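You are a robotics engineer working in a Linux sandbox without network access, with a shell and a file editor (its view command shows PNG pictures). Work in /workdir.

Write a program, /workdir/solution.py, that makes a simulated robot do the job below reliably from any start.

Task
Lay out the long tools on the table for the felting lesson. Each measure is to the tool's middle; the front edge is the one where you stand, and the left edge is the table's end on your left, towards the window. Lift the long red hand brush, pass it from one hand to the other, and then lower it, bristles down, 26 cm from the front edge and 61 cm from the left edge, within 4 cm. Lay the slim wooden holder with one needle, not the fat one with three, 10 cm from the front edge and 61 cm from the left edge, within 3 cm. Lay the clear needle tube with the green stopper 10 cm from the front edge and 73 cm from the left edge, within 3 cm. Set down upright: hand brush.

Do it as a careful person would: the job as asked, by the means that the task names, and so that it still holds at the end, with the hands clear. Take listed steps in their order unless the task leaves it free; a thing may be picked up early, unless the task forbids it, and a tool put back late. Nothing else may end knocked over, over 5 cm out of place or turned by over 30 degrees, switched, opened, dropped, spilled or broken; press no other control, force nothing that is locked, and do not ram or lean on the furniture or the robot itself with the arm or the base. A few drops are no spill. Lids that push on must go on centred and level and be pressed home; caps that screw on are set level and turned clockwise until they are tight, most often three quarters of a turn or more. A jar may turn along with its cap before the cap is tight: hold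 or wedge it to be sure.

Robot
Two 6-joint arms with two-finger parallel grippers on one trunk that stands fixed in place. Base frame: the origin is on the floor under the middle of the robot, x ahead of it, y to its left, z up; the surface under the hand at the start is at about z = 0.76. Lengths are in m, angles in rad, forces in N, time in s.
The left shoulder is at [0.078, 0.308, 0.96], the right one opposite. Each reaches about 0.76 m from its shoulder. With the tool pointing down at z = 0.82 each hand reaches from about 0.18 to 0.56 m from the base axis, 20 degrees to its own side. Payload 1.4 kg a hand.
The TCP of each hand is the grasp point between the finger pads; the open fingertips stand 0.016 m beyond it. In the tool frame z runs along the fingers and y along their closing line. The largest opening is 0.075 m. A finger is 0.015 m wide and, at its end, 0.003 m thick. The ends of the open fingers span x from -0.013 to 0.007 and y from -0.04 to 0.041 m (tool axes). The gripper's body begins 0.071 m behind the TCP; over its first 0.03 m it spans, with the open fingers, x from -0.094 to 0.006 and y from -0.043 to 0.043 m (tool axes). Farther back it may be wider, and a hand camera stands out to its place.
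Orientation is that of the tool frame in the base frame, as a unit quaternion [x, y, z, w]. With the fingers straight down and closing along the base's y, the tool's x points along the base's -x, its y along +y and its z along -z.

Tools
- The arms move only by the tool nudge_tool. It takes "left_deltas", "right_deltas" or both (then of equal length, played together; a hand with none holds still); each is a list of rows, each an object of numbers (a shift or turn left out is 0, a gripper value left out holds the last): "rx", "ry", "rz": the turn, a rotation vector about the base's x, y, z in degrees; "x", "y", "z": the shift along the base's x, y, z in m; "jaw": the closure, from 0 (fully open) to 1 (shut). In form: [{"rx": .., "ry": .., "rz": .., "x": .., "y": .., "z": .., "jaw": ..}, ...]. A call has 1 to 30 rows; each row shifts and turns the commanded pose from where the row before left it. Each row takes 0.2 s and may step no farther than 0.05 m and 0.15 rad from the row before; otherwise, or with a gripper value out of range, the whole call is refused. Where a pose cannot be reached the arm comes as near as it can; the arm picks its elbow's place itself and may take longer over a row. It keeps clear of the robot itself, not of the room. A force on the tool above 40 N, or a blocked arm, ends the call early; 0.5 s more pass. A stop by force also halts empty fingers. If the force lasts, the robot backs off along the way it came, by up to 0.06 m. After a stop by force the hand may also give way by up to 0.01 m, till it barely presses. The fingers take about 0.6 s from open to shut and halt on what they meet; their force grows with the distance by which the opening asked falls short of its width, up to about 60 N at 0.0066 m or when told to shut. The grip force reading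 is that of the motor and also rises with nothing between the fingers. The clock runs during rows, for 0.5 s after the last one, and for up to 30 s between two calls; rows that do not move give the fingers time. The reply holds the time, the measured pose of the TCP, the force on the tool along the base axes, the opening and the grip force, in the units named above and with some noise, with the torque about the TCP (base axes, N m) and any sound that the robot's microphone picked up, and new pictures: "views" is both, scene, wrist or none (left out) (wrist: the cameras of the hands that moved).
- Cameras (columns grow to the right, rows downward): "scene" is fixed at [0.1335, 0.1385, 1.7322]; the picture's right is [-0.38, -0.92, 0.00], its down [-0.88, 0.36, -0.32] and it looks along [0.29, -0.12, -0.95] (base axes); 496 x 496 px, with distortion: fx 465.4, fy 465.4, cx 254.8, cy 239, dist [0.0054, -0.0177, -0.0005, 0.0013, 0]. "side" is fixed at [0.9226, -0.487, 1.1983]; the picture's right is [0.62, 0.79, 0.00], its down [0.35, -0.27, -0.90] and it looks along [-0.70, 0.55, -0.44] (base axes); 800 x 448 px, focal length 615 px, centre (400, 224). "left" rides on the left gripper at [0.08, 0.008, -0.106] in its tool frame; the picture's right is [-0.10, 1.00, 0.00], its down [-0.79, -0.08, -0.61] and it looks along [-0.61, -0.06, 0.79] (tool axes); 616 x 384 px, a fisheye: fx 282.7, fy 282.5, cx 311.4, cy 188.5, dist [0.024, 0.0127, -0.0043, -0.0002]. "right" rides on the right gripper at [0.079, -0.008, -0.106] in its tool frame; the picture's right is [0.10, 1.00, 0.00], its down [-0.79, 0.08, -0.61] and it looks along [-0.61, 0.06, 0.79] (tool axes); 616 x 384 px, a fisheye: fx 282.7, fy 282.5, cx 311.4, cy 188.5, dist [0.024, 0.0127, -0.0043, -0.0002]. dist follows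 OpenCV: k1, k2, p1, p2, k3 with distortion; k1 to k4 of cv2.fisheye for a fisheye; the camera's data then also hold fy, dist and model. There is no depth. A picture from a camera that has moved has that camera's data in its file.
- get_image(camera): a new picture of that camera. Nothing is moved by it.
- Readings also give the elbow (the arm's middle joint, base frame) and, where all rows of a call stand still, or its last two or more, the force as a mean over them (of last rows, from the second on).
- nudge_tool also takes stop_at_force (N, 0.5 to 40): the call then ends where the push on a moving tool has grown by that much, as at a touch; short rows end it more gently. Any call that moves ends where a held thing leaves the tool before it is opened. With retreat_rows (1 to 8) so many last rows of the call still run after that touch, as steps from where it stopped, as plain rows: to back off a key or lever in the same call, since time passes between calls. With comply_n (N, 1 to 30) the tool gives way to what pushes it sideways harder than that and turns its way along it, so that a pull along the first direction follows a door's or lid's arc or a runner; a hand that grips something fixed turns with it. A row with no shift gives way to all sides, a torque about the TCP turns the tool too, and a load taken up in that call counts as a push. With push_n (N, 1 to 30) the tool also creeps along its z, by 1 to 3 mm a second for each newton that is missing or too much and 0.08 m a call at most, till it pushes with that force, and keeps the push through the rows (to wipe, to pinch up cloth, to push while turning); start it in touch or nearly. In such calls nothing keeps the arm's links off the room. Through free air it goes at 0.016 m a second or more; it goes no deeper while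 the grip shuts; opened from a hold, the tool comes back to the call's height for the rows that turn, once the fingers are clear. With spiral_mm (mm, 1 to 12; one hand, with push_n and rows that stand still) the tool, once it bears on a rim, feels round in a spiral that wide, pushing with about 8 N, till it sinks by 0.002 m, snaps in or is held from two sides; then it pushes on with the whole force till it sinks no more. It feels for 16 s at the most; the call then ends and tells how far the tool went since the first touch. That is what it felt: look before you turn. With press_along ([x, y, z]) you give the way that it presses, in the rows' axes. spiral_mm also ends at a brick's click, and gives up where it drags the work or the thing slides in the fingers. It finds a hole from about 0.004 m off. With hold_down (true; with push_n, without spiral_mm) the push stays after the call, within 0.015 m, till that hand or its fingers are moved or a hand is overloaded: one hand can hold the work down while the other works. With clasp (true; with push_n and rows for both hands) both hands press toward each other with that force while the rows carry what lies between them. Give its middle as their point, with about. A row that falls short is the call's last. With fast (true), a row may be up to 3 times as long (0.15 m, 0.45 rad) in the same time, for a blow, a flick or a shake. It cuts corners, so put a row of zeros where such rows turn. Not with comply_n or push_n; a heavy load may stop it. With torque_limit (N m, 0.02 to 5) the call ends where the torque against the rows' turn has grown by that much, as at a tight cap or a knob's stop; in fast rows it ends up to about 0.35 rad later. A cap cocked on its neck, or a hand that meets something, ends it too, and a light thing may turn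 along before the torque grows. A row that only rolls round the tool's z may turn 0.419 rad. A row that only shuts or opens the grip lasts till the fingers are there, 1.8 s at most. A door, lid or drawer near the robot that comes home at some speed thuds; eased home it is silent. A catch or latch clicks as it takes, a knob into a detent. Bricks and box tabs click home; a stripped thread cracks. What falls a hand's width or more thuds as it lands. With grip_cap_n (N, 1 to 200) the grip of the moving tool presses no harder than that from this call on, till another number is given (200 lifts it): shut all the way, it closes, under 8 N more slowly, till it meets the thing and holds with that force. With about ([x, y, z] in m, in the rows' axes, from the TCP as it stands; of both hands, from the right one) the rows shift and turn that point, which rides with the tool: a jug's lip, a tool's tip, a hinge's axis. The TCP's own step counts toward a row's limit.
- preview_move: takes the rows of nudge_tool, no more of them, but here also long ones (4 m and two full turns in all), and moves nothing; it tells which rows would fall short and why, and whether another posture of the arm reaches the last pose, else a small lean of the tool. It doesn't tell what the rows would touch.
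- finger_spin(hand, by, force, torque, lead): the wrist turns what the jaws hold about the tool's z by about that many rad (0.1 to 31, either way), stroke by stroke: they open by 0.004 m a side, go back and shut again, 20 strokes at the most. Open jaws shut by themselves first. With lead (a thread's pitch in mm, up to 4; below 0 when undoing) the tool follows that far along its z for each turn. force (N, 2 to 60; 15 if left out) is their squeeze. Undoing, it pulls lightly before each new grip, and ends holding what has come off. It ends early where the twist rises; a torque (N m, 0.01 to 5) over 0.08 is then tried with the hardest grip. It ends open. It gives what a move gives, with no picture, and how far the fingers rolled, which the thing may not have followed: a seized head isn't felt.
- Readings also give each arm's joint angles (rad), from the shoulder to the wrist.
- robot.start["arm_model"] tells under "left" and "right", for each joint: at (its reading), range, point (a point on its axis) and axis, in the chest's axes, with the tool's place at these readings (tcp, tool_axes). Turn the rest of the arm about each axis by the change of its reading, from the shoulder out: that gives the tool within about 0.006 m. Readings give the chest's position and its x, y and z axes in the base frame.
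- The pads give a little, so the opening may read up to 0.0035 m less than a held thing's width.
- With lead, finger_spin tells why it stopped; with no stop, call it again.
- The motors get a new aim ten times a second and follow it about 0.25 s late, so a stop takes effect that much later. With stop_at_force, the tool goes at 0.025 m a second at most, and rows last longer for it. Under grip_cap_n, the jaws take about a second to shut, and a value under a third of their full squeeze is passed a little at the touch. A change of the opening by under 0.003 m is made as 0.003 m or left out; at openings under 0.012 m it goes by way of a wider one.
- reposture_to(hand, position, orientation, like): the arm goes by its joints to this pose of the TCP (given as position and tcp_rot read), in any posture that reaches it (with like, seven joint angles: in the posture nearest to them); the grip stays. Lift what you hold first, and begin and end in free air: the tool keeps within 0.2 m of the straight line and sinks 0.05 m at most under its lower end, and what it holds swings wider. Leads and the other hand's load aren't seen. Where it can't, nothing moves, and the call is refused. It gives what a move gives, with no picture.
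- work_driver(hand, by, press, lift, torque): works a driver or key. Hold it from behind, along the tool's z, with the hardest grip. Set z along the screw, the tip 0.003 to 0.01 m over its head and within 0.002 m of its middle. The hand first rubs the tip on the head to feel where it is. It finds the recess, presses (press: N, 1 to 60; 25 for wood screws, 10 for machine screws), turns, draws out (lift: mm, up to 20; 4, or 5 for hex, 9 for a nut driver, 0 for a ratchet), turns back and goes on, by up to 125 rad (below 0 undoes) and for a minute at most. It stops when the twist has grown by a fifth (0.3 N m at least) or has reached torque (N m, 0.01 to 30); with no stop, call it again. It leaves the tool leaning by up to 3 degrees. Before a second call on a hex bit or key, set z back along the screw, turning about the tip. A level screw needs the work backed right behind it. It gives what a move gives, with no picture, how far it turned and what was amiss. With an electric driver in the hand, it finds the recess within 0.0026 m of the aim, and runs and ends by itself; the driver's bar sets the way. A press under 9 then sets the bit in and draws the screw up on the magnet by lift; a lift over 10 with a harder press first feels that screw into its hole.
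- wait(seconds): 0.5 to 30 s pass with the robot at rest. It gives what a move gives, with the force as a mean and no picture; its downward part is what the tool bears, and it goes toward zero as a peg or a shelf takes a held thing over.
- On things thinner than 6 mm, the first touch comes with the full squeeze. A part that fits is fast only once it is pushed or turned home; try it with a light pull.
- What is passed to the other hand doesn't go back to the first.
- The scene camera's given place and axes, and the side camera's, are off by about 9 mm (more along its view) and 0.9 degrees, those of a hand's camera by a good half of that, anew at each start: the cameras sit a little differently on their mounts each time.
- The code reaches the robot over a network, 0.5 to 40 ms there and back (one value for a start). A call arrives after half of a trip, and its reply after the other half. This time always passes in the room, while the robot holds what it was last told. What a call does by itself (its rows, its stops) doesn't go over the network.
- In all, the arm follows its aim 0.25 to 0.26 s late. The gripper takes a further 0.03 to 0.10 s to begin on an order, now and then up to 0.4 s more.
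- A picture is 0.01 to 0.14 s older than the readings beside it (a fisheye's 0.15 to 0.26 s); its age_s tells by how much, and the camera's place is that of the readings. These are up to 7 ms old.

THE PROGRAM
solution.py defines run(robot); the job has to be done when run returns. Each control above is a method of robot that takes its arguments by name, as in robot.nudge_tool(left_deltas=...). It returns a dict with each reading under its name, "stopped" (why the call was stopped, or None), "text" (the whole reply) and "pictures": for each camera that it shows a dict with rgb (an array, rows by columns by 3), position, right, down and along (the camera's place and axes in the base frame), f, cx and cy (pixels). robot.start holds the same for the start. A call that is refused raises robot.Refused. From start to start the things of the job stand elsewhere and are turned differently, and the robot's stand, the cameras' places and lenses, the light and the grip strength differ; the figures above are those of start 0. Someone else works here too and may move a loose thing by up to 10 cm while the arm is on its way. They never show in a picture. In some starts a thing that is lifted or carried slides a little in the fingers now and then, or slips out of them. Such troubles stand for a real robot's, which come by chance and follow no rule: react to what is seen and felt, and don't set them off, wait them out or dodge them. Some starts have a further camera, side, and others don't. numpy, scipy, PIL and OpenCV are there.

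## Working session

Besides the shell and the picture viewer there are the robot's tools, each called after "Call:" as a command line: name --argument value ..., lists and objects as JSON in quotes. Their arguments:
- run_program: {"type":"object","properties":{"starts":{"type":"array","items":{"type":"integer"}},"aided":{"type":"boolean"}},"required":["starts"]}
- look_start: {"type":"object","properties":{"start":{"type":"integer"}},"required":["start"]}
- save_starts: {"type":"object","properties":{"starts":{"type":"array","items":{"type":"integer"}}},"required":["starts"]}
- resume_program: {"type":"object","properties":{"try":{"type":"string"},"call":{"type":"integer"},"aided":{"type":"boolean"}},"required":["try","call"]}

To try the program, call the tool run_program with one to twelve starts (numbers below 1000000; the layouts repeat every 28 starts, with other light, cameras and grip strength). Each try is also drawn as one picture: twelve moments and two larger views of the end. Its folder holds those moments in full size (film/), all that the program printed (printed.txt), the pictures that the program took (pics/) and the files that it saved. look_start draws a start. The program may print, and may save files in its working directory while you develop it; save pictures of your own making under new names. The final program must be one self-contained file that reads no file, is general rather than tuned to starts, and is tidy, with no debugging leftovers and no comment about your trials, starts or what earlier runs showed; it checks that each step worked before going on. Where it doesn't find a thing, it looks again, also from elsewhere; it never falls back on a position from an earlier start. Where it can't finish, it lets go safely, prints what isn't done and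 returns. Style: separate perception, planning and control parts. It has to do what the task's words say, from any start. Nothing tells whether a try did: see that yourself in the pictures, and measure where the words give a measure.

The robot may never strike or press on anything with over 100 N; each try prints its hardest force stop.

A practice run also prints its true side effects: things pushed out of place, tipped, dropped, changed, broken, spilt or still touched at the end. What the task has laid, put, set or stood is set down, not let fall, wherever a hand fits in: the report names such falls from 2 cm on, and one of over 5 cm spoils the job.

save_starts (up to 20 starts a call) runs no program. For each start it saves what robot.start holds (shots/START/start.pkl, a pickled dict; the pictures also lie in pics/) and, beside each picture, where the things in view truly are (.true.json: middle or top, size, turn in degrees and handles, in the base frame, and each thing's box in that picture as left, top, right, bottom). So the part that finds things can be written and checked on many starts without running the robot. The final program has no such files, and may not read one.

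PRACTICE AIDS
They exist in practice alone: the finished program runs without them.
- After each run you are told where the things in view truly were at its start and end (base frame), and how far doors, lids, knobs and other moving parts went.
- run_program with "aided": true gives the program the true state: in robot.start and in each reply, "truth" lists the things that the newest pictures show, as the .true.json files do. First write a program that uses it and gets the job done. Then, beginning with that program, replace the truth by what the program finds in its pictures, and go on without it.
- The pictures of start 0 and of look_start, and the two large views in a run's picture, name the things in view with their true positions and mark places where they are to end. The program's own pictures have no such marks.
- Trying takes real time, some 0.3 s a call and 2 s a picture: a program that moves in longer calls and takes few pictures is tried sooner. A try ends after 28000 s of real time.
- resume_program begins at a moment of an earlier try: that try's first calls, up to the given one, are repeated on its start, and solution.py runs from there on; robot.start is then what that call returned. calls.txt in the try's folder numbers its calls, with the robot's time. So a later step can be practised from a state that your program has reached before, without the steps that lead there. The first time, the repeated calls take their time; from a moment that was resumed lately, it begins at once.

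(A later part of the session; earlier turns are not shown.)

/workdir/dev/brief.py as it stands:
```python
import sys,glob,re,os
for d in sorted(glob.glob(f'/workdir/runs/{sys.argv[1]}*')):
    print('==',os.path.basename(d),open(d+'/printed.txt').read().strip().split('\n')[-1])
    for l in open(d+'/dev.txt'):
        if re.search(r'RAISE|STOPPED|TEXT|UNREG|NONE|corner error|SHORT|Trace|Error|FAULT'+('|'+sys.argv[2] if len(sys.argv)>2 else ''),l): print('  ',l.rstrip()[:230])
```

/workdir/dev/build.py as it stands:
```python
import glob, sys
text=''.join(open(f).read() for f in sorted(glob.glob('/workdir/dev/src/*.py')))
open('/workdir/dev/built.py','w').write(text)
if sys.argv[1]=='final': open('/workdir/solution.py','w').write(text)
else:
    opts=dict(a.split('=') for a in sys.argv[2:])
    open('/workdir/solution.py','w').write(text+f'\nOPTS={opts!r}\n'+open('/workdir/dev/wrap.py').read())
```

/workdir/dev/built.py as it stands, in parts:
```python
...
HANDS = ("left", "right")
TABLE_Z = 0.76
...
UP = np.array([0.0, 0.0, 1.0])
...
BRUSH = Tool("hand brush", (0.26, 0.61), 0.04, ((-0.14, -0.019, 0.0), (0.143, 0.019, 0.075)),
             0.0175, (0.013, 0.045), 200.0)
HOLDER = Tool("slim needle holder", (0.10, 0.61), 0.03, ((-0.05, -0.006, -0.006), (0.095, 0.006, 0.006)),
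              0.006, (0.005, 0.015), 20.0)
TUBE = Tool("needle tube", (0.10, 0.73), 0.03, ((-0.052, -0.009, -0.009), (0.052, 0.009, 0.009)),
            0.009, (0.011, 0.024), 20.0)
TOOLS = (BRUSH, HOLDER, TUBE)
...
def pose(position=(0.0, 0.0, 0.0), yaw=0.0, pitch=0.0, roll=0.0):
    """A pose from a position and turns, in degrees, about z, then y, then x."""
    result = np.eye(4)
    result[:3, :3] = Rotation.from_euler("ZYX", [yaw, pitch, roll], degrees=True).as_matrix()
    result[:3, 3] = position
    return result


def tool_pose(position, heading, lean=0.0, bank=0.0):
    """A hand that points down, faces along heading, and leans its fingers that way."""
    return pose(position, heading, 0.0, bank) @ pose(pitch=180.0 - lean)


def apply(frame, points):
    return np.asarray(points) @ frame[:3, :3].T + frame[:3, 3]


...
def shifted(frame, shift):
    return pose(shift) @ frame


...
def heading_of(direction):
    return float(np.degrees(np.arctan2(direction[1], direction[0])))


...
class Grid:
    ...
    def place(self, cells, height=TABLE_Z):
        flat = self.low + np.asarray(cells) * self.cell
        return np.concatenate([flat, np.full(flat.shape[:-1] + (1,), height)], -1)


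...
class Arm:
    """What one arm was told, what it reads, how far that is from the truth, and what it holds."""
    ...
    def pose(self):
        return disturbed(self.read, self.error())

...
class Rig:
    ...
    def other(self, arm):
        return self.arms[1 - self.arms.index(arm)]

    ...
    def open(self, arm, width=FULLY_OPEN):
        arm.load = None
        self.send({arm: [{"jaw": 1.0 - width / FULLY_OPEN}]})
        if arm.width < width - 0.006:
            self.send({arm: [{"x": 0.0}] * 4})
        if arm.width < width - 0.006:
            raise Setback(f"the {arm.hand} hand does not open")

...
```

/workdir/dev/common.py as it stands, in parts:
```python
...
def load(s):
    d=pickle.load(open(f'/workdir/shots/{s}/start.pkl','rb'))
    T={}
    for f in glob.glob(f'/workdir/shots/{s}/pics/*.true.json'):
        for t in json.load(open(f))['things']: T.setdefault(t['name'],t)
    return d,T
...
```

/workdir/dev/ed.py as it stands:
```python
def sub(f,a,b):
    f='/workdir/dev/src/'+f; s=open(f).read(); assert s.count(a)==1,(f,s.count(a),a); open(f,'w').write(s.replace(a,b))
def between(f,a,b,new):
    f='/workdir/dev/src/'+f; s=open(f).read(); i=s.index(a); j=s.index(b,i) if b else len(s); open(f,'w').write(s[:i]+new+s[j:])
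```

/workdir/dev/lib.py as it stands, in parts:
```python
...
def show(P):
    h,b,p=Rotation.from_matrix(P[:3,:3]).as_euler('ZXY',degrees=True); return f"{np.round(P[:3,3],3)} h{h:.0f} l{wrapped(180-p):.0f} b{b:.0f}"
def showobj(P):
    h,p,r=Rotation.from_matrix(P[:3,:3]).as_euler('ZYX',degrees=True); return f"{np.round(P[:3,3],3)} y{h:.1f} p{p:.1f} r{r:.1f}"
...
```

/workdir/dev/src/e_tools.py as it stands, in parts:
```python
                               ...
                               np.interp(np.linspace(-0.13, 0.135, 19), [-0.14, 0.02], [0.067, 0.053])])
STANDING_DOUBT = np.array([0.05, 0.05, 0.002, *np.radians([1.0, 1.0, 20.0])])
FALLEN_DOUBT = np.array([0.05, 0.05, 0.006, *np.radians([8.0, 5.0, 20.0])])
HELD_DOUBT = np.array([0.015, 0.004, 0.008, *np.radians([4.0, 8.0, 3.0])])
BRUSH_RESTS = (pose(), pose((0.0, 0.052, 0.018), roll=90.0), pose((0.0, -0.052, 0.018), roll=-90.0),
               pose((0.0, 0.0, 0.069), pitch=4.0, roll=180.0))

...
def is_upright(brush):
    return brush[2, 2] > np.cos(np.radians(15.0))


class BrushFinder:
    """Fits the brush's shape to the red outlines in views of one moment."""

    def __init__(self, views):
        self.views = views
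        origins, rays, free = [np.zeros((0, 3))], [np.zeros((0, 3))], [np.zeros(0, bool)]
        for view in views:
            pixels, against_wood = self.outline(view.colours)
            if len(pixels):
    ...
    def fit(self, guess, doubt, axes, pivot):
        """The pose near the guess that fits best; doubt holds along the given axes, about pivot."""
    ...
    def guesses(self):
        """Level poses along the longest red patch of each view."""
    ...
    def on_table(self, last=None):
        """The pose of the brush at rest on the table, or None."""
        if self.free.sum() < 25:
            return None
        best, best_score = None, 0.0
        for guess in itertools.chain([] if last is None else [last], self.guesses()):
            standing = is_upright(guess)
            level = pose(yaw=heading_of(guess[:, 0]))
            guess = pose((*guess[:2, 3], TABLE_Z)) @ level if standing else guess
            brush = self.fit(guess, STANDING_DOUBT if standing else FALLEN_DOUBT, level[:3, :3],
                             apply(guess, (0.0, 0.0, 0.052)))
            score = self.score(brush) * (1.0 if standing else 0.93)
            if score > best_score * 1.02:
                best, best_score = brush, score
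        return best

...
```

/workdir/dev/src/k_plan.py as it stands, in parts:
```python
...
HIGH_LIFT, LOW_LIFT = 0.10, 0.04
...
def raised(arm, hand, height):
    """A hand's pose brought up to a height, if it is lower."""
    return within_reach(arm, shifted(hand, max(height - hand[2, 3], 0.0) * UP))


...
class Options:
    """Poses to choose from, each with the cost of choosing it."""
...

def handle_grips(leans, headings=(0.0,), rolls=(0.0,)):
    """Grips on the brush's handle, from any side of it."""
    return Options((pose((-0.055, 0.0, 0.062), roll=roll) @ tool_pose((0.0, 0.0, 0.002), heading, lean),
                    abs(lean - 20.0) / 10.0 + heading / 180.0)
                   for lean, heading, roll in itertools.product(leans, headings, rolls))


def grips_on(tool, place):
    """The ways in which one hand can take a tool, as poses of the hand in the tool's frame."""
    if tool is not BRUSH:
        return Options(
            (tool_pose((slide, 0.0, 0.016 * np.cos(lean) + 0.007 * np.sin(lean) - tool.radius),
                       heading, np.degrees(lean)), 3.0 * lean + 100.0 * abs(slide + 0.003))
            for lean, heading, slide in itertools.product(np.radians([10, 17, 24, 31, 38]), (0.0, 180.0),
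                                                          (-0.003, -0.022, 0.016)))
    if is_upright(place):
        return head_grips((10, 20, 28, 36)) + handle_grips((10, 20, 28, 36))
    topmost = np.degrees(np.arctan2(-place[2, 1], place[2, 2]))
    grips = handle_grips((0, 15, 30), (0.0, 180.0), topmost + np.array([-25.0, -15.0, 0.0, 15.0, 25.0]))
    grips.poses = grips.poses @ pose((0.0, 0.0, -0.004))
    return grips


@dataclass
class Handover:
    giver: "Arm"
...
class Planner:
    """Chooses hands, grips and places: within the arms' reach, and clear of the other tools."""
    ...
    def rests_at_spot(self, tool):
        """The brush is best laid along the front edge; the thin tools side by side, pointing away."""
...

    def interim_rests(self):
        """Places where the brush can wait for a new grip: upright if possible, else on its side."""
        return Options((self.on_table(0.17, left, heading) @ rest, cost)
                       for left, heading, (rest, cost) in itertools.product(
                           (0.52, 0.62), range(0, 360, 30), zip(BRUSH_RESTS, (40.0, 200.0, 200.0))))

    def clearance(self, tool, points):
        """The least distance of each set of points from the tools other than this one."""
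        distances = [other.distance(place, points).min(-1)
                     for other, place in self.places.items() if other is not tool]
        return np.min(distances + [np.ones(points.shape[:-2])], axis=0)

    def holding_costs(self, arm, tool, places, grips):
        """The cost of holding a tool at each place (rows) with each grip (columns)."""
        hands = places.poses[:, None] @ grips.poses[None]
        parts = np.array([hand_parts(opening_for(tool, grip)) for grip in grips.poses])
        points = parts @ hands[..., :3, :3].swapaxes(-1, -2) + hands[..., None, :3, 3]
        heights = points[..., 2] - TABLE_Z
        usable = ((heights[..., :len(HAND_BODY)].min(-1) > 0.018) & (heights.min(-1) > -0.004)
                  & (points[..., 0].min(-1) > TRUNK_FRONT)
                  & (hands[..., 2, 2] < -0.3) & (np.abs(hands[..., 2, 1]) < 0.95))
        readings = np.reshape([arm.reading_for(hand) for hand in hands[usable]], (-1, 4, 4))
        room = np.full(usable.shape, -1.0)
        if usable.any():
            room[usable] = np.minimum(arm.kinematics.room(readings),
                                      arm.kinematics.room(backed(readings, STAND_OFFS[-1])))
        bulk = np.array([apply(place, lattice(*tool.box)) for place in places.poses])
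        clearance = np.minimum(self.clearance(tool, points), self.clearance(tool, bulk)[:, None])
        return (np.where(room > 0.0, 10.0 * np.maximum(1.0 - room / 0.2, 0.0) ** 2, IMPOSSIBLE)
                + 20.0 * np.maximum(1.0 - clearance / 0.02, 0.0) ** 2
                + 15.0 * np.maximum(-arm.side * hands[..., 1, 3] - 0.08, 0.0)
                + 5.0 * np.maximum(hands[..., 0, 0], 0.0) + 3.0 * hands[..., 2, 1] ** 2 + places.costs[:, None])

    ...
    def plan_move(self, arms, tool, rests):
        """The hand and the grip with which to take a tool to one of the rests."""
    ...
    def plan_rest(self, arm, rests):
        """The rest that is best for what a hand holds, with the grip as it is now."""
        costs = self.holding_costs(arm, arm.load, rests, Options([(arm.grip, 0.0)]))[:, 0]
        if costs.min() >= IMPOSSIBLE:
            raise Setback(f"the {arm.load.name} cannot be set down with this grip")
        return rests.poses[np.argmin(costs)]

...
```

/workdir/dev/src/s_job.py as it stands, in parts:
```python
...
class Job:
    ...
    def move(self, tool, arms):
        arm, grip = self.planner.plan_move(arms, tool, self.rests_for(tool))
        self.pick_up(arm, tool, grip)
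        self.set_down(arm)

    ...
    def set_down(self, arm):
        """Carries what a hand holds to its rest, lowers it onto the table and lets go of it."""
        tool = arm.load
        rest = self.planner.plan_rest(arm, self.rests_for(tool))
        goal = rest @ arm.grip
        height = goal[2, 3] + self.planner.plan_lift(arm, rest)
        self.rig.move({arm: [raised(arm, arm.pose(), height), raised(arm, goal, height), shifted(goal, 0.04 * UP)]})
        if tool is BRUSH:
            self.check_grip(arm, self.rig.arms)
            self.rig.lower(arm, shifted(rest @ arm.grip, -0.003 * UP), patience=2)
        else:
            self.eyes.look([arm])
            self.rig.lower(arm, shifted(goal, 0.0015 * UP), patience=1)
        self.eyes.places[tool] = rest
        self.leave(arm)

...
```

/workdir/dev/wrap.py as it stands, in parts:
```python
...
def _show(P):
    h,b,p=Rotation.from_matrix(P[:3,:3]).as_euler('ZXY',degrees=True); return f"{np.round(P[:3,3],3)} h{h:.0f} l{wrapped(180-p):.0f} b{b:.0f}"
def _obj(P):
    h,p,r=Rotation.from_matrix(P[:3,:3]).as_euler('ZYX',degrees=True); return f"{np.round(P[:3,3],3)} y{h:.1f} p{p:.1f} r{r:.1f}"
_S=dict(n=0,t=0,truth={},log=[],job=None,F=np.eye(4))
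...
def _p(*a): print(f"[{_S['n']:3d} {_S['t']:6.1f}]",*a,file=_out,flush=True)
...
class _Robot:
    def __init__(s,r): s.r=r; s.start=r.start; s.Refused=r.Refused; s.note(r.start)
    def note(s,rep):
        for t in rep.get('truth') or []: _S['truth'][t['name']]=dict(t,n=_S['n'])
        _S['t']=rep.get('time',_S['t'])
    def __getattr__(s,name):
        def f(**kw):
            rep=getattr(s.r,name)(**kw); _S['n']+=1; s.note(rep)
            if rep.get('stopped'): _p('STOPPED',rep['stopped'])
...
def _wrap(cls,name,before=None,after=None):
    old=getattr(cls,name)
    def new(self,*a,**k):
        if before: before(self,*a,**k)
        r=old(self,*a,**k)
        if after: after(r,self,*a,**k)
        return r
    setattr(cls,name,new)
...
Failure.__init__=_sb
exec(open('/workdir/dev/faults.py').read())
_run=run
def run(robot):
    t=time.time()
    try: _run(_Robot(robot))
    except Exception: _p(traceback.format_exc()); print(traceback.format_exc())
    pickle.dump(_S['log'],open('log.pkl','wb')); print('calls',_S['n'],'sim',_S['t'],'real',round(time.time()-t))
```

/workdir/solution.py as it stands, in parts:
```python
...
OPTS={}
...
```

```bash
cd /workdir; python dev/brief.py 012 'lowered|measured' | cut -c1-210
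```

```text
== 012_start11 calls 119 sim 214.2 real 451
   [  7   12.8]   corner error [-1.3 -2.2  0. ] [ 0.   0.  -0.1]
   [ 23   55.9]   lowered left [0.491 0.25  0.823] h-54 l36 b0 [-0.4  0.1 -1.4] [-0.1  0.3  0.1] lag [0.2 0.5 4.3] [-0.1  0.   0.2] [-1.9, -0.3, 0.9]
   [ 25   62.1]   moved left [0.478 0.103 0.923] h-90 l36 b0 13mm 3.1deg w0.0218 SHORT
   [ 28   68.4]   measured [0.471 0.06  0.845] y-88.7 p3.3 r-2.6 grip [-0.053 -0.     0.063] h-0 l36 b1 mid [0.473 0.057 0.884]  TRUE(28) [0.474 0.055 0.884] y-89.0 t3 z[0.838, 0.931]
   [ 31   72.4]   measured [0.47  0.061 0.845] y-88.9 p3.8 r-3.5 grip [-0.052 -0.     0.062] h0 l36 b2 mid [0.473 0.059 0.884]  TRUE(31) [0.474 0.055 0.884] y-89.0 t3 z[0.838, 0.931]
   [ 37   81.8]   measured [0.468 0.058 0.836] y-88.9 p1.9 r-4.8 grip [0.075 0.    0.051] h-179 l30 b-1 mid [0.471 0.056 0.875]  TRUE(37) [0.472 0.053 0.875] y-89.0 t4 z[0.831, 0.919]
   [ 39   93.2]   moved right [ 0.572 -0.073  0.851] h70 l30 b-1 25mm 3.7deg w0.0356 SHORT
   [ 41   94.2]   measured [ 0.584 -0.005  0.772] y-110.3 p-3.3 r-1.9 grip [ 0.075 -0.     0.05 ] h-180 l31 b0 mid [ 0.586 -0.003  0.811]  TRUE(41) [ 0.586 -0.007  0.811] y-110.0 t3 z[0.764, 0.858]
   [ 54  107.0]   lowered right [ 0.572 -0.073  0.807] h70 l31 b0 [1.9 1.9 2.6] [-0.1 -0.1 -0. ] lag [-0.4  1.3  0.7] [-0.1 -0.1 -0. ] [2.6, 0.6, -1.7]
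   [ 71  138.2]   lowered right [ 0.427 -0.263  0.777] h-90 l10 b0 [ 0.5 -0.4  0.2] [-0.3 -0.3 -0. ] lag [2.9 1.4 4.5] [ 0.1 -0.9 -0.2] [0.1, 0.4, 1.3]
   [ 82  158.8]   lowered right [ 0.435 -0.002  0.779] h-0 l10 b0 [0.4 0.7 0.5] [-0.1 -0.2  0.1] lag [ 0.4 -0.1  0.1] [-0.1 -0.1  0.1] [-1.4, -0.8, -1.0]
   [ 98  184.6]   lowered right [ 0.514 -0.249  0.777] h0 l10 b0 [ 0.8 -0.5 -0.6] [-0.1 -0.   0.1] lag [2.2 1.1 5.6] [-0.3 -0.6  0.1] [0.2, 0.7, 1.5]
   [110  200.6]   lowered right [ 0.435 -0.122  0.778] h-0 l10 b0 [-0.5 -0.1  1.3] [-0.2  0.3 -0.1] lag [-2.  -0.2  0.9] [-0.2  0.4 -0.1] [-3.3, -0.9, 0.0]
== 012_start12 calls 131 sim 233.6 real 484
   [  7   13.6]   corner error [-1.  -1.5  0. ] [ 0.  0. -0.]
   [ 25   58.8]   lowered left [0.44  0.282 0.813] h-80 l29 b0 [ 0.  -0.6 -0.9] [ 0.  -0.3  0.2] lag [ 2.  -0.8  5.3] [ 0.  -1.  -0.1] [-0.2, 1.0, 2.2]
   [ 30   71.8]   measured [0.474 0.005 0.848] y90.4 p-4.9 r0.4 grip [ 0.075 -0.001  0.052] h180 l33 b-1 mid [0.475 0.001 0.886]  TRUE(30) [0.473 0.    0.887] y90.0 t5 z[0.836, 0.938]
   [ 33   76.0]   measured [0.475 0.004 0.848] y90.4 p-4.7 r0.3 grip [ 0.075 -0.001  0.052] h180 l33 b-1 mid [0.475 0.001 0.887]  TRUE(33) [0.473 0.    0.887] y90.0 t5 z[0.836, 0.938]
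   [ 43   89.0]   measured [ 0.473 -0.004  0.844] y90.0 p-2.2 r0.8 grip [-0.053 -0.001  0.062] h0 l37 b-0 mid [ 0.474 -0.006  0.883]  TRUE(43) [ 0.472 -0.004  0.884] y90.0 t3 z[0.836, 0.931]
   [ 45  100.8]   moved right [0.573 0.002 0.862] h60 l37 b-0 15mm 3.0deg w0.0218 SHORT
   [ 47  101.7]   measured [0.59  0.038 0.788] y59.9 p1.7 r0.9 grip [-0.054  0.     0.062] h0 l36 b-0 mid [0.591 0.039 0.827]  TRUE(47) [0.589 0.038 0.826] y60.0 t2 z[0.784, 0.869]
   [ 61  116.8]   lowered right [0.572 0.002 0.819] h60 l36 b-0 [-1.1 -0.3  5.1] [-0.6  1.   0. ] lag [-4.1 -2.8 -5. ] [-0.7  1.  -0. ] [-7.7, -5.3, -2.0]
   [ 81  152.2]   lowered right [ 0.432 -0.215  0.777] h-90 l17 b0 [-0.6 -0.6  0.4] [ 0.1  0.1 -0.2] lag [1.1 0.1 4.7] [ 0.3 -0.4 -0.1] [-2.6, 0.5, 1.9]
   [ 90  172.3]   lowered right [0.437 0.048 0.779] h-0 l17 b0 [0.3 0.6 0.6] [-0.2  0.1  0. ] lag [-0.3 -1.1  1.5] [-0.2  0.1  0. ] [-0.6, -0.2, 0.5]
   [109  201.8]   lowered right [ 0.519 -0.201  0.777] h1 l10 b0 [0.5 0.4 2.7] [-0.1  0.1  0. ] lag [-0.3  0.6  2.1] [-0.1  0.1  0. ] [-0.5, 0.1, 0.3]
   [122  218.8]   lowered right [ 0.437 -0.072  0.781] h-0 l10 b0 [-1.1 -0.6 -1.5] [-0.1  0.1  0. ] lag [-0.2 -0.6  0.3] [-0.1  0.1  0. ] [-1.5, -1.7, 0.0]
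== 012_start15 calls 118 sim 221.4 real 460
   [  7   13.9]   corner error [ 3.8 -3.4  0. ] [ 0.   0.  -0.5]
   [ 20   54.3]   lowered left [0.271 0.243 0.813] h54 l22 b0 [-0.5  0.8 -1.3] [ 0.1  0.1 -0.1] lag [1.2 0.4 1.5] [ 0.2 -0.2 -0.1] [1.0, 0.5, 2.9]
   [ 26   74.2]   measured [0.413 0.054 0.852] y90.1 p-1.2 r1.6 grip [ 0.074 -0.001  0.051] h-180 l21 b0 mid [0.414 0.054 0.891]  TRUE(26) [0.414 0.052 0.891] y90.0 t3 z[0.847, 0.936]
   [ 29   78.2]   measured [0.414 0.055 0.852] y90.0 p-1.3 r1.4 grip [ 0.074 -0.001  0.051] h-180 l21 b0 mid [0.415 0.054 0.891]  TRUE(29) [0.414 0.052 0.891] y90.0 t3 z[0.847, 0.936]
   [ 39   90.0]   measured [0.412 0.054 0.851] y89.8 p-1.1 r1.6 grip [-0.059 -0.     0.061] h-0 l21 b0 mid [0.413 0.053 0.89 ]  TRUE(39) [0.413 0.051 0.89 ] y90.0 t2 z[0.847, 0.933]
   [ 41  100.6]   moved right [ 0.489 -0.013  0.861] h79 l21 b0 24mm 3.9deg w0.0217 SHORT
   [ 43  101.5]   measured [0.483 0.036 0.775] y80.1 p3.4 r2.7 grip [-0.058 -0.     0.062] h0 l21 b-0 mid [0.485 0.038 0.814]  TRUE(43) [0.486 0.036 0.814] y81.0 t4 z[0.768, 0.86]
   [ 56  114.5]   lowered right [ 0.489 -0.013  0.819] h80 l21 b-0 [ 0.4 -0.1  1.7] [ 0.2 -0.2 -0.1] lag [-0.6 -1.1  0.3] [ 0.2 -0.2 -0.1] [-5.4, -2.9, -1.5]
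   [ 73  147.1]   lowered right [ 0.328 -0.215  0.777] h-90 l10 b0 [-0.1 -0.5 -0.5] [0.  0.1 0.1] lag [1.5 2.  3.5] [ 0.6 -0.5  0.1] [0.2, 0.7, 3.5]
   [ 82  166.5]   lowered right [0.336 0.046 0.778] h-0 l10 b0 [ 0.3 -1.4 -0.8] [-0.2  0.   0.1] lag [-0.1 -0.5 -0.3] [-0.2  0.1  0.1] [0.8, 0.2, 0.2]
   [100  193.8]   lowered right [ 0.415 -0.2    0.777] h0 l10 b0 [ 0.8  0.1 -0.6] [ 0.  -0.1 -0.1] lag [1.4 1.7 4.5] [ 0.5 -0.3 -0. ] [0.0, -0.5, 2.9]
   [109  207.5]   lowered right [ 0.336 -0.074  0.778] h-0 l10 b0 [-0.  -0.6  0.4] [ 0.  -0.2 -0. ] lag [-0.4 -0.4 -0.3] [ 0.  -0.1 -0. ] [0.7, 0.2, 0.7]
== 012_start2 calls 123 sim 223.4 real 460
   [  7   14.2]   corner error [-5.1 -0.6  0. ] [0.  0.  0.2]
   [ 21   54.6]   lowered right [0.492 0.066 0.812] h-4 l36 b-0 [-1.3 -0.6 -3.1] [-0.5  0.7  0.1] lag [-0.5  0.9  3.9] [-0.1 -0.  -0. ] [-5.4, -5.4, 0.0]
   [ 24   66.0]   moved right [ 0.478 -0.076  0.91 ] h90 l36 b0 17mm 3.3deg w0.0358 SHORT
   [ 27   72.3]   grip NONE  TRUE(27) [ 0.473 -0.012  0.883] y-91.0 t4 z[0.836, 0.93]
   [ 30   76.3]   measured [ 0.473 -0.012  0.843] y-91.1 p-2.6 r-2.6 grip [ 0.074 -0.     0.05 ] h-180 l36 b-0 mid [ 0.475 -0.01   0.882]  TRUE(30) [ 0.473 -0.012  0.883] y-91.0 t4 z[0.836, 0.93]
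   [ 37   85.8]   measured [ 0.471 -0.002  0.831] y-90.8 p0.0 r-2.7 grip [-0.052  0.001  0.063] h0 l30 b-1 mid [ 0.473 -0.002  0.87 ]  TRUE(37) [ 0.47  -0.007  0.872] y-91.0 t4 z[0.829, 0.915]
   [ 41   98.0]   measured [0.588 0.048 0.794] y-69.9 p1.4 r-0.4 grip [-0.055  0.     0.062] h0 l29 b-1 mid [0.589 0.047 0.833]  TRUE(41) [0.587 0.044 0.833] y-70.0 t2 z[0.791, 0.875]
   [ 54  111.7]   lowered left [0.578 0.102 0.819] h-70 l29 b-1 [-1.4  0.2  2.6] [0.3 0.6 0.2] lag [-2.7  1.3 -0.1] [0.3 0.6 0.2] [-13.3, 3.8, -0.5]
   [ 72  144.8]   lowered right [ 0.43  -0.213  0.777] h-90 l17 b0 [0.9 0.7 0. ] [-0.   0.   0.2] lag [4.1 0.1 4.8] [-0.3 -0.6 -0. ] [2.5, 0.3, 0.6]
   [ 85  166.2]   lowered right [0.434 0.05  0.779] h0 l17 b0 [-0.3 -0.7  1.9] [-0.1  0.1 -0.1] lag [ 0.4 -0.3  0.5] [-0.1  0.1 -0.1] [2.3, 2.6, 2.1]
   [101  192.4]   lowered right [ 0.517 -0.199  0.777] h0 l10 b0 [ 0.4 -0.   0.2] [-0.1 -0.3  0.1] lag [3.4 0.5 7. ] [-0.3 -1.  -0.1] [3.3, 2.0, 3.6]
   [114  209.1]   lowered right [ 0.435 -0.07   0.779] h0 l10 b0 [-0.3 -0.3 -1.9] [-0.2  0.2 -0.2] lag [ 0.5 -0.3  0.2] [-0.2  0.2 -0.2] [-0.4, -0.7, -0.2]
```

View /workdir/runs/012_start12/film.png

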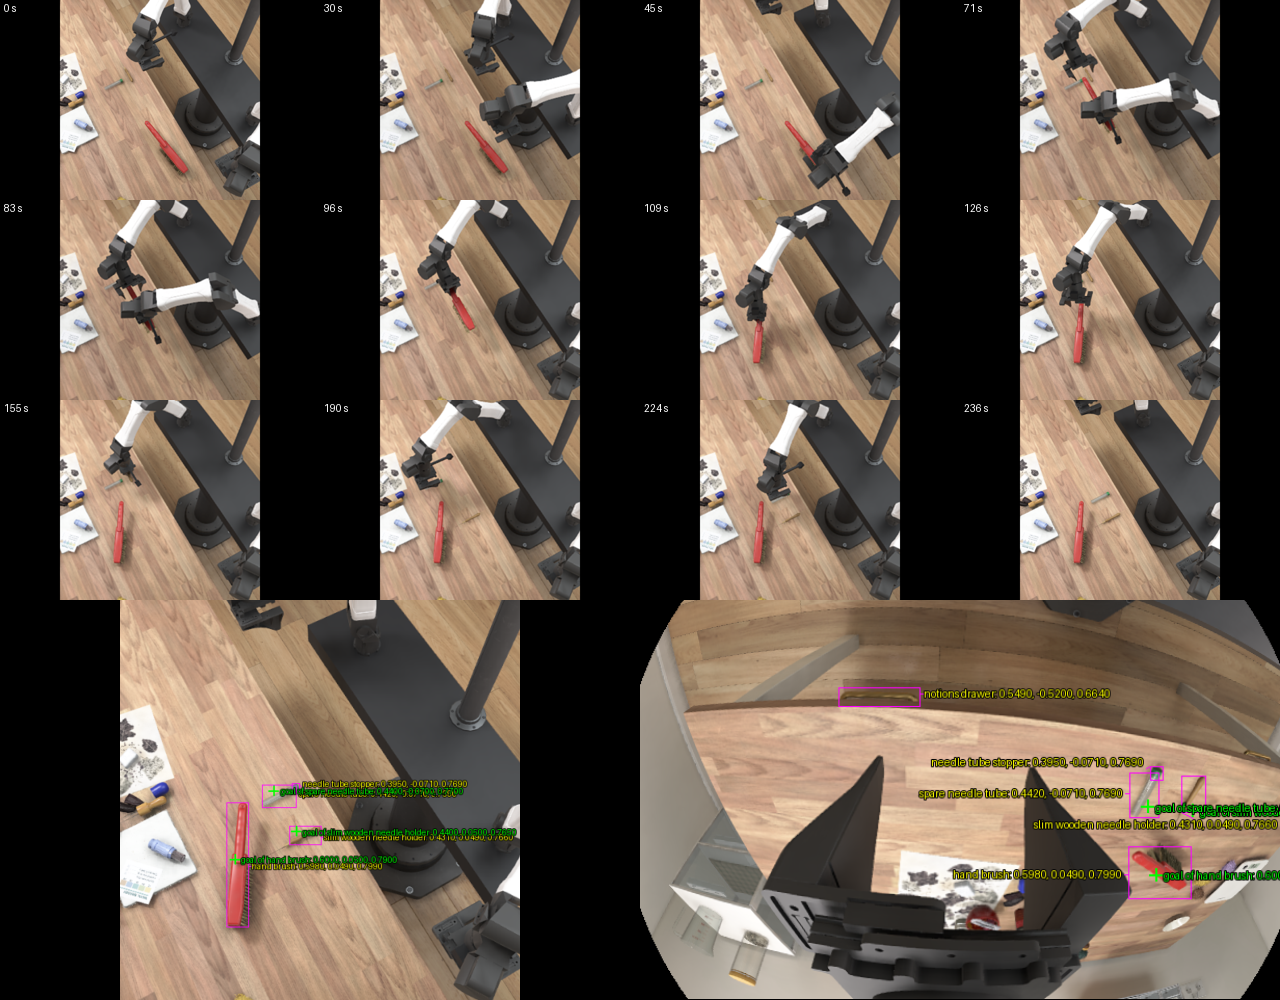

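```bash
cd /workdir/dev; python - <<'EOF'
from ed import *
between('e_tools.py','STANDING_DOUBT =','HELD_DOUBT','''BRUSH_PIVOT = np.array([0.0, 0.0, 0.052])
STANDING_DOUBT = np.array([0.05, 0.05, 0.002, *np.radians([1.0, 1.0, 20.0])])
FALLEN_DOUBT = np.array([0.05, 0.05, 0.002, *np.radians([2.0, 1.5, 20.0])])
''')
sub('e_tools.py','pose((0.0, 0.0, 0.069), pitch=4.0, roll=180.0))','pose((0.0, 0.0, 0.067), pitch=3.4, roll=180.0))')
sub('e_tools.py','''class BrushFinder:''','''def at_rest(brush):
    """The nearest pose in which the brush can stand or lie on the table."""
    rest = max(BRUSH_RESTS, key=lambda rest: rest[2, :3] @ brush[2, :3])
    return pose((*apply(brush, BRUSH_PIVOT)[:2], TABLE_Z), heading_of(brush[:, 0])) @ rest


class BrushFinder:''')
between('e_tools.py','        for guess in itertools.chain([] if last','            score = self.score','''        for guess in itertools.chain([] if last is None else [at_rest(last)], self.guesses()):
            standing = is_upright(guess)
            brush = self.fit(guess, STANDING_DOUBT if standing else FALLEN_DOUBT,
                             pose(yaw=heading_of(guess[:, 0]))[:3, :3], apply(guess, BRUSH_PIVOT))
''')
between('k_plan.py','def handle_grips','def grips_on','''def handle_grips(leans, headings=(0.0,), rolls=(0.0,), heights=(0.002,)):
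    """Grips on the brush's handle, from any side of it, at heights over its axis."""
    return Options((pose((-0.055, 0.0, 0.062), roll=roll) @ tool_pose((0.0, 0.0, height), heading, lean),
                    abs(lean - 20.0) / 10.0 + heading / 180.0 + 1000.0 * (height - 0.002))
                   for lean, heading, roll, height in itertools.product(leans, headings, rolls, heights))


''')
between('k_plan.py','    topmost = np.deg','@dataclass\nclass Handover','''    topmost = np.degrees(np.arctan2(-place[2, 1], place[2, 2]))
    return handle_grips((0, 15, 30), (0.0, 180.0), topmost + np.array([-25, -15, 0, 15, 25]), (0.005, 0.008))


''')
between('k_plan.py','    def interim_rests','    def clearance','''    def interim_rests(self):
        """Places where the brush can wait for a new grip: upright, or else tipping onto its side."""
        ways = [(pose(), 40.0)] + [(pose((0.0, 0.0, 0.028), roll=roll) @ pose(-BRUSH_PIVOT), 200.0)
                                   for roll in (-100.0, 100.0)]
        return Options((self.on_table(0.17, left, heading) @ way, cost)
                       for left, heading, (way, cost) in itertools.product((0.52, 0.62), range(0, 360, 30), ways))

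''')
sub('k_plan.py','''                + 20.0 * np.maximum(1.0 - clearance / 0.02, 0.0) ** 2
''','''                + 20.0 * np.maximum(1.0 - clearance / 0.02, 0.0) ** 2 + 80.0 * (clearance < 0.002)
''')
sub('s_job.py','''        self.rig.move({arm: [raised(arm, arm.pose(), height), raised(arm, goal, height), shifted(goal, 0.04 * UP)]})
''','''        above = raised(arm, goal, goal[2, 3] + (0.055 if tool is BRUSH else LOW_LIFT))
        self.rig.move({arm: [raised(arm, arm.pose(), height), raised(arm, goal, height), above]})
''')
s=open('wrap.py').read()
s=s.replace("s.note(r.start)\n","""s.note(r.start)
    def resume(s):
        if 'arm_model' in s.start: return
        d=pickle.load(open(f"/workdir/shots/{OPTS['start']}/start.pkl",'rb'))
        rep=s.r.nudge_tool(left_deltas=[{'jaw':0.0}],right_deltas=[{'jaw':0.0}])
        s.start={**d,**rep}
""",1).replace("    try: _run(_Robot(robot))","    r=_Robot(robot); r.resume()\n    try: _run(r)")
s=s.replace("exec(open(","""def _init(r,j,robot):
    _S['job']=j
    if 'taker' in OPTS: j.taker=j.rig.arms[HANDS.index(OPTS['taker'])]; j.giver=j.rig.other(j.taker)
    if 'only' in OPTS: j.undone=[TOOLS[int(OPTS['only'])]]; j.inspect=lambda:None
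_wrap(Job,'__init__',after=_init)
_wrap(Planner,'plan_rest',after=lambda r,p,arm,rests:_p('  rest',_obj(r),'hand',_show(r@arm.grip)))
exec(open(""",1)
open('wrap.py','w').write(s)
EOF
cat > t20.py <<'EOF'
from lib import *
d,T=load(0); arms=[Arm(d,h) for h in HANDS]
rng=np.random.default_rng(1)
for k in range(24):
    fx=rng.choice([.24,.29,.34]); C=pose((fx,0.66,0.76)); kind=1+k%3
    B=pose((rng.uniform(fx+.1,0.58),rng.uniform(-0.05,0.15),0.76),rng.uniform(-180,180))@BRUSH_RESTS[kind]
    P=Planner(C,{BRUSH:B,HOLDER:pose((fx+.09,-0.21,.766),-90),TUBE:pose((fx+.186,-0.2,.769))}); a=arms[k%2]; t=time.time()
    R=P.rests_at_spot(BRUSH)+P.interim_rests()
    try:
        _,g=P.plan_move([a],BRUSH,R); a.load,a.grip=BRUSH,g; r=P.plan_rest(a,R)
        print(a.hand,showobj(B),'|',show(B@g),'->',show(r@g),showobj(r),round(time.time()-t,1))
    except Failure as e: print(a.hand,showobj(B),e)
EOF
python t20.py
```

```text
left [ 0.554 -0.07   0.778] y161.5 p0.0 r90.0 the hand brush is out of reach
right [0.495 0.059 0.778] y118.0 p0.0 r-90.0 | [ 0.464 -0.02   0.783] h-62 l15 b25 -> [0.555 0.105 0.824] h80 l15 b-65 [0.55 0.05 0.76] y-100.0 p0.0 r0.0 0.9
left [ 0.472 -0.044  0.827] y91.3 p3.4 r180.0 the hand brush is out of reach
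right [0.442 0.004 0.778] y103.8 p0.0 r90.0 | [ 0.514 -0.035  0.783] h104 l15 b-15 -> [0.405 0.031 0.791] h-0 l15 b-5 [0.46  0.091 0.797] y0.0 p0.0 r100.0 0.9
left [ 0.419 -0.066  0.778] y-34.9 p0.0 r-90.0 | [0.411 0.018 0.783] h-35 l15 b-25 -> [0.486 0.103 0.824] h-80 l15 b65 [0.5  0.05 0.76] y-80.0 p0.0 r0.0 0.9
right [0.389 0.002 0.827] y90.1 p3.4 r180.0 the hand brush is out of reach
left [0.444 0.096 0.778] y166.2 p0.0 r90.0 | [0.513 0.145 0.783] h-14 l15 b-25 -> [ 0.505 -0.005  0.824] h-80 l15 b65 [0.5  0.05 0.76] y100.0 p0.0 r0.0 0.9
right [0.463 0.05  0.778] y-80.3 p0.0 r-90.0 | [0.512 0.114 0.783] h100 l30 b-25 -> [0.462 0.06  0.791] h30 l30 b-15 [0.384 0.084 0.797] y-150.0 p0.0 r-100.0 1.0
left [0.576 0.053 0.827] y-138.3 p3.4 r-180.0 the hand brush is out of reach
right [0.456 0.145 0.778] y40.7 p0.0 r90.0 | [0.456 0.06  0.783] h41 l30 b25 -> [ 0.477 -0.     0.824] h70 l30 b-65 [0.5  0.05 0.76] y70.0 p0.0 r0.0 1.0
left [0.432 0.005 0.778] y-14.6 p0.0 r-90.0 | [0.395 0.081 0.783] h-15 l15 b-25 -> [0.586 0.103 0.824] h-80 l15 b65 [0.6  0.05 0.76] y-80.0 p0.0 r0.0 1.0
right [0.449 0.078 0.827] y126.9 p3.4 r180.0 the hand brush is out of reach
left [0.399 0.17  0.778] y3.4 p0.0 r90.0 | [0.348 0.103 0.783] h3 l15 b25 -> [ 0.477 -0.     0.824] h70 l15 b-65 [0.5  0.05 0.76] y70.0 p0.0 r0.0 1.0
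right [0.445 0.132 0.778] y-126.7 p0.0 r-90.0 the hand brush is out of reach
left [0.52  0.107 0.827] y-111.0 p3.4 r180.0 the hand brush is out of reach
right [ 0.578 -0.057  0.778] y-150.6 p0.0 r90.0 the hand brush is out of reach
left [0.538 0.074 0.778] y-10.1 p0.0 r-90.0 | [0.495 0.147 0.783] h-10 l15 b-25 -> [0.486 0.103 0.824] h-80 l15 b65 [0.5  0.05 0.76] y-80.0 p0.0 r0.0 1.0
right [ 0.478 -0.049  0.827] y52.5 p3.4 r180.0 the hand brush is out of reach
left [ 0.591 -0.005  0.778] y-102.5 p0.0 r90.0 | [0.541 0.063 0.783] h77 l15 b-25 -> [ 0.505 -0.005  0.824] h-80 l15 b65 [0.5  0.05 0.76] y100.0 p0.0 r0.0 1.0
right [0.541 0.162 0.778] y166.9 p0.0 r-90.0 | [0.58  0.087 0.783] h-13 l30 b25 -> [0.605 0.105 0.824] h80 l30 b-65 [0.6  0.05 0.76] y-100.0 p0.0 r0.0 1.0
left [0.508 0.129 0.827] y-27.8 p3.4 r180.0 the hand brush is out of reach
right [ 0.435 -0.021  0.778] y62.4 p-0.0 r90.0 | [ 0.467 -0.099  0.783] h62 l30 b25 -> [ 0.477 -0.     0.824] h70 l30 b-65 [0.5  0.05 0.76] y70.0 p0.0 r0.0 0.9
left [0.591 0.099 0.778] y57.7 p0.0 r-90.0 | [0.507 0.087 0.783] h58 l15 b-25 -> [0.536 0.103 0.824] h-80 l15 b65 [0.55 0.05 0.76] y-80.0 p0.0 r0.0 1.0
right [0.474 0.104 0.827] y-103.8 p3.4 r-180.0 the hand brush is out of reach
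```

```bash
cd /workdir/dev; python build.py dev
```

```text
(no output)
```

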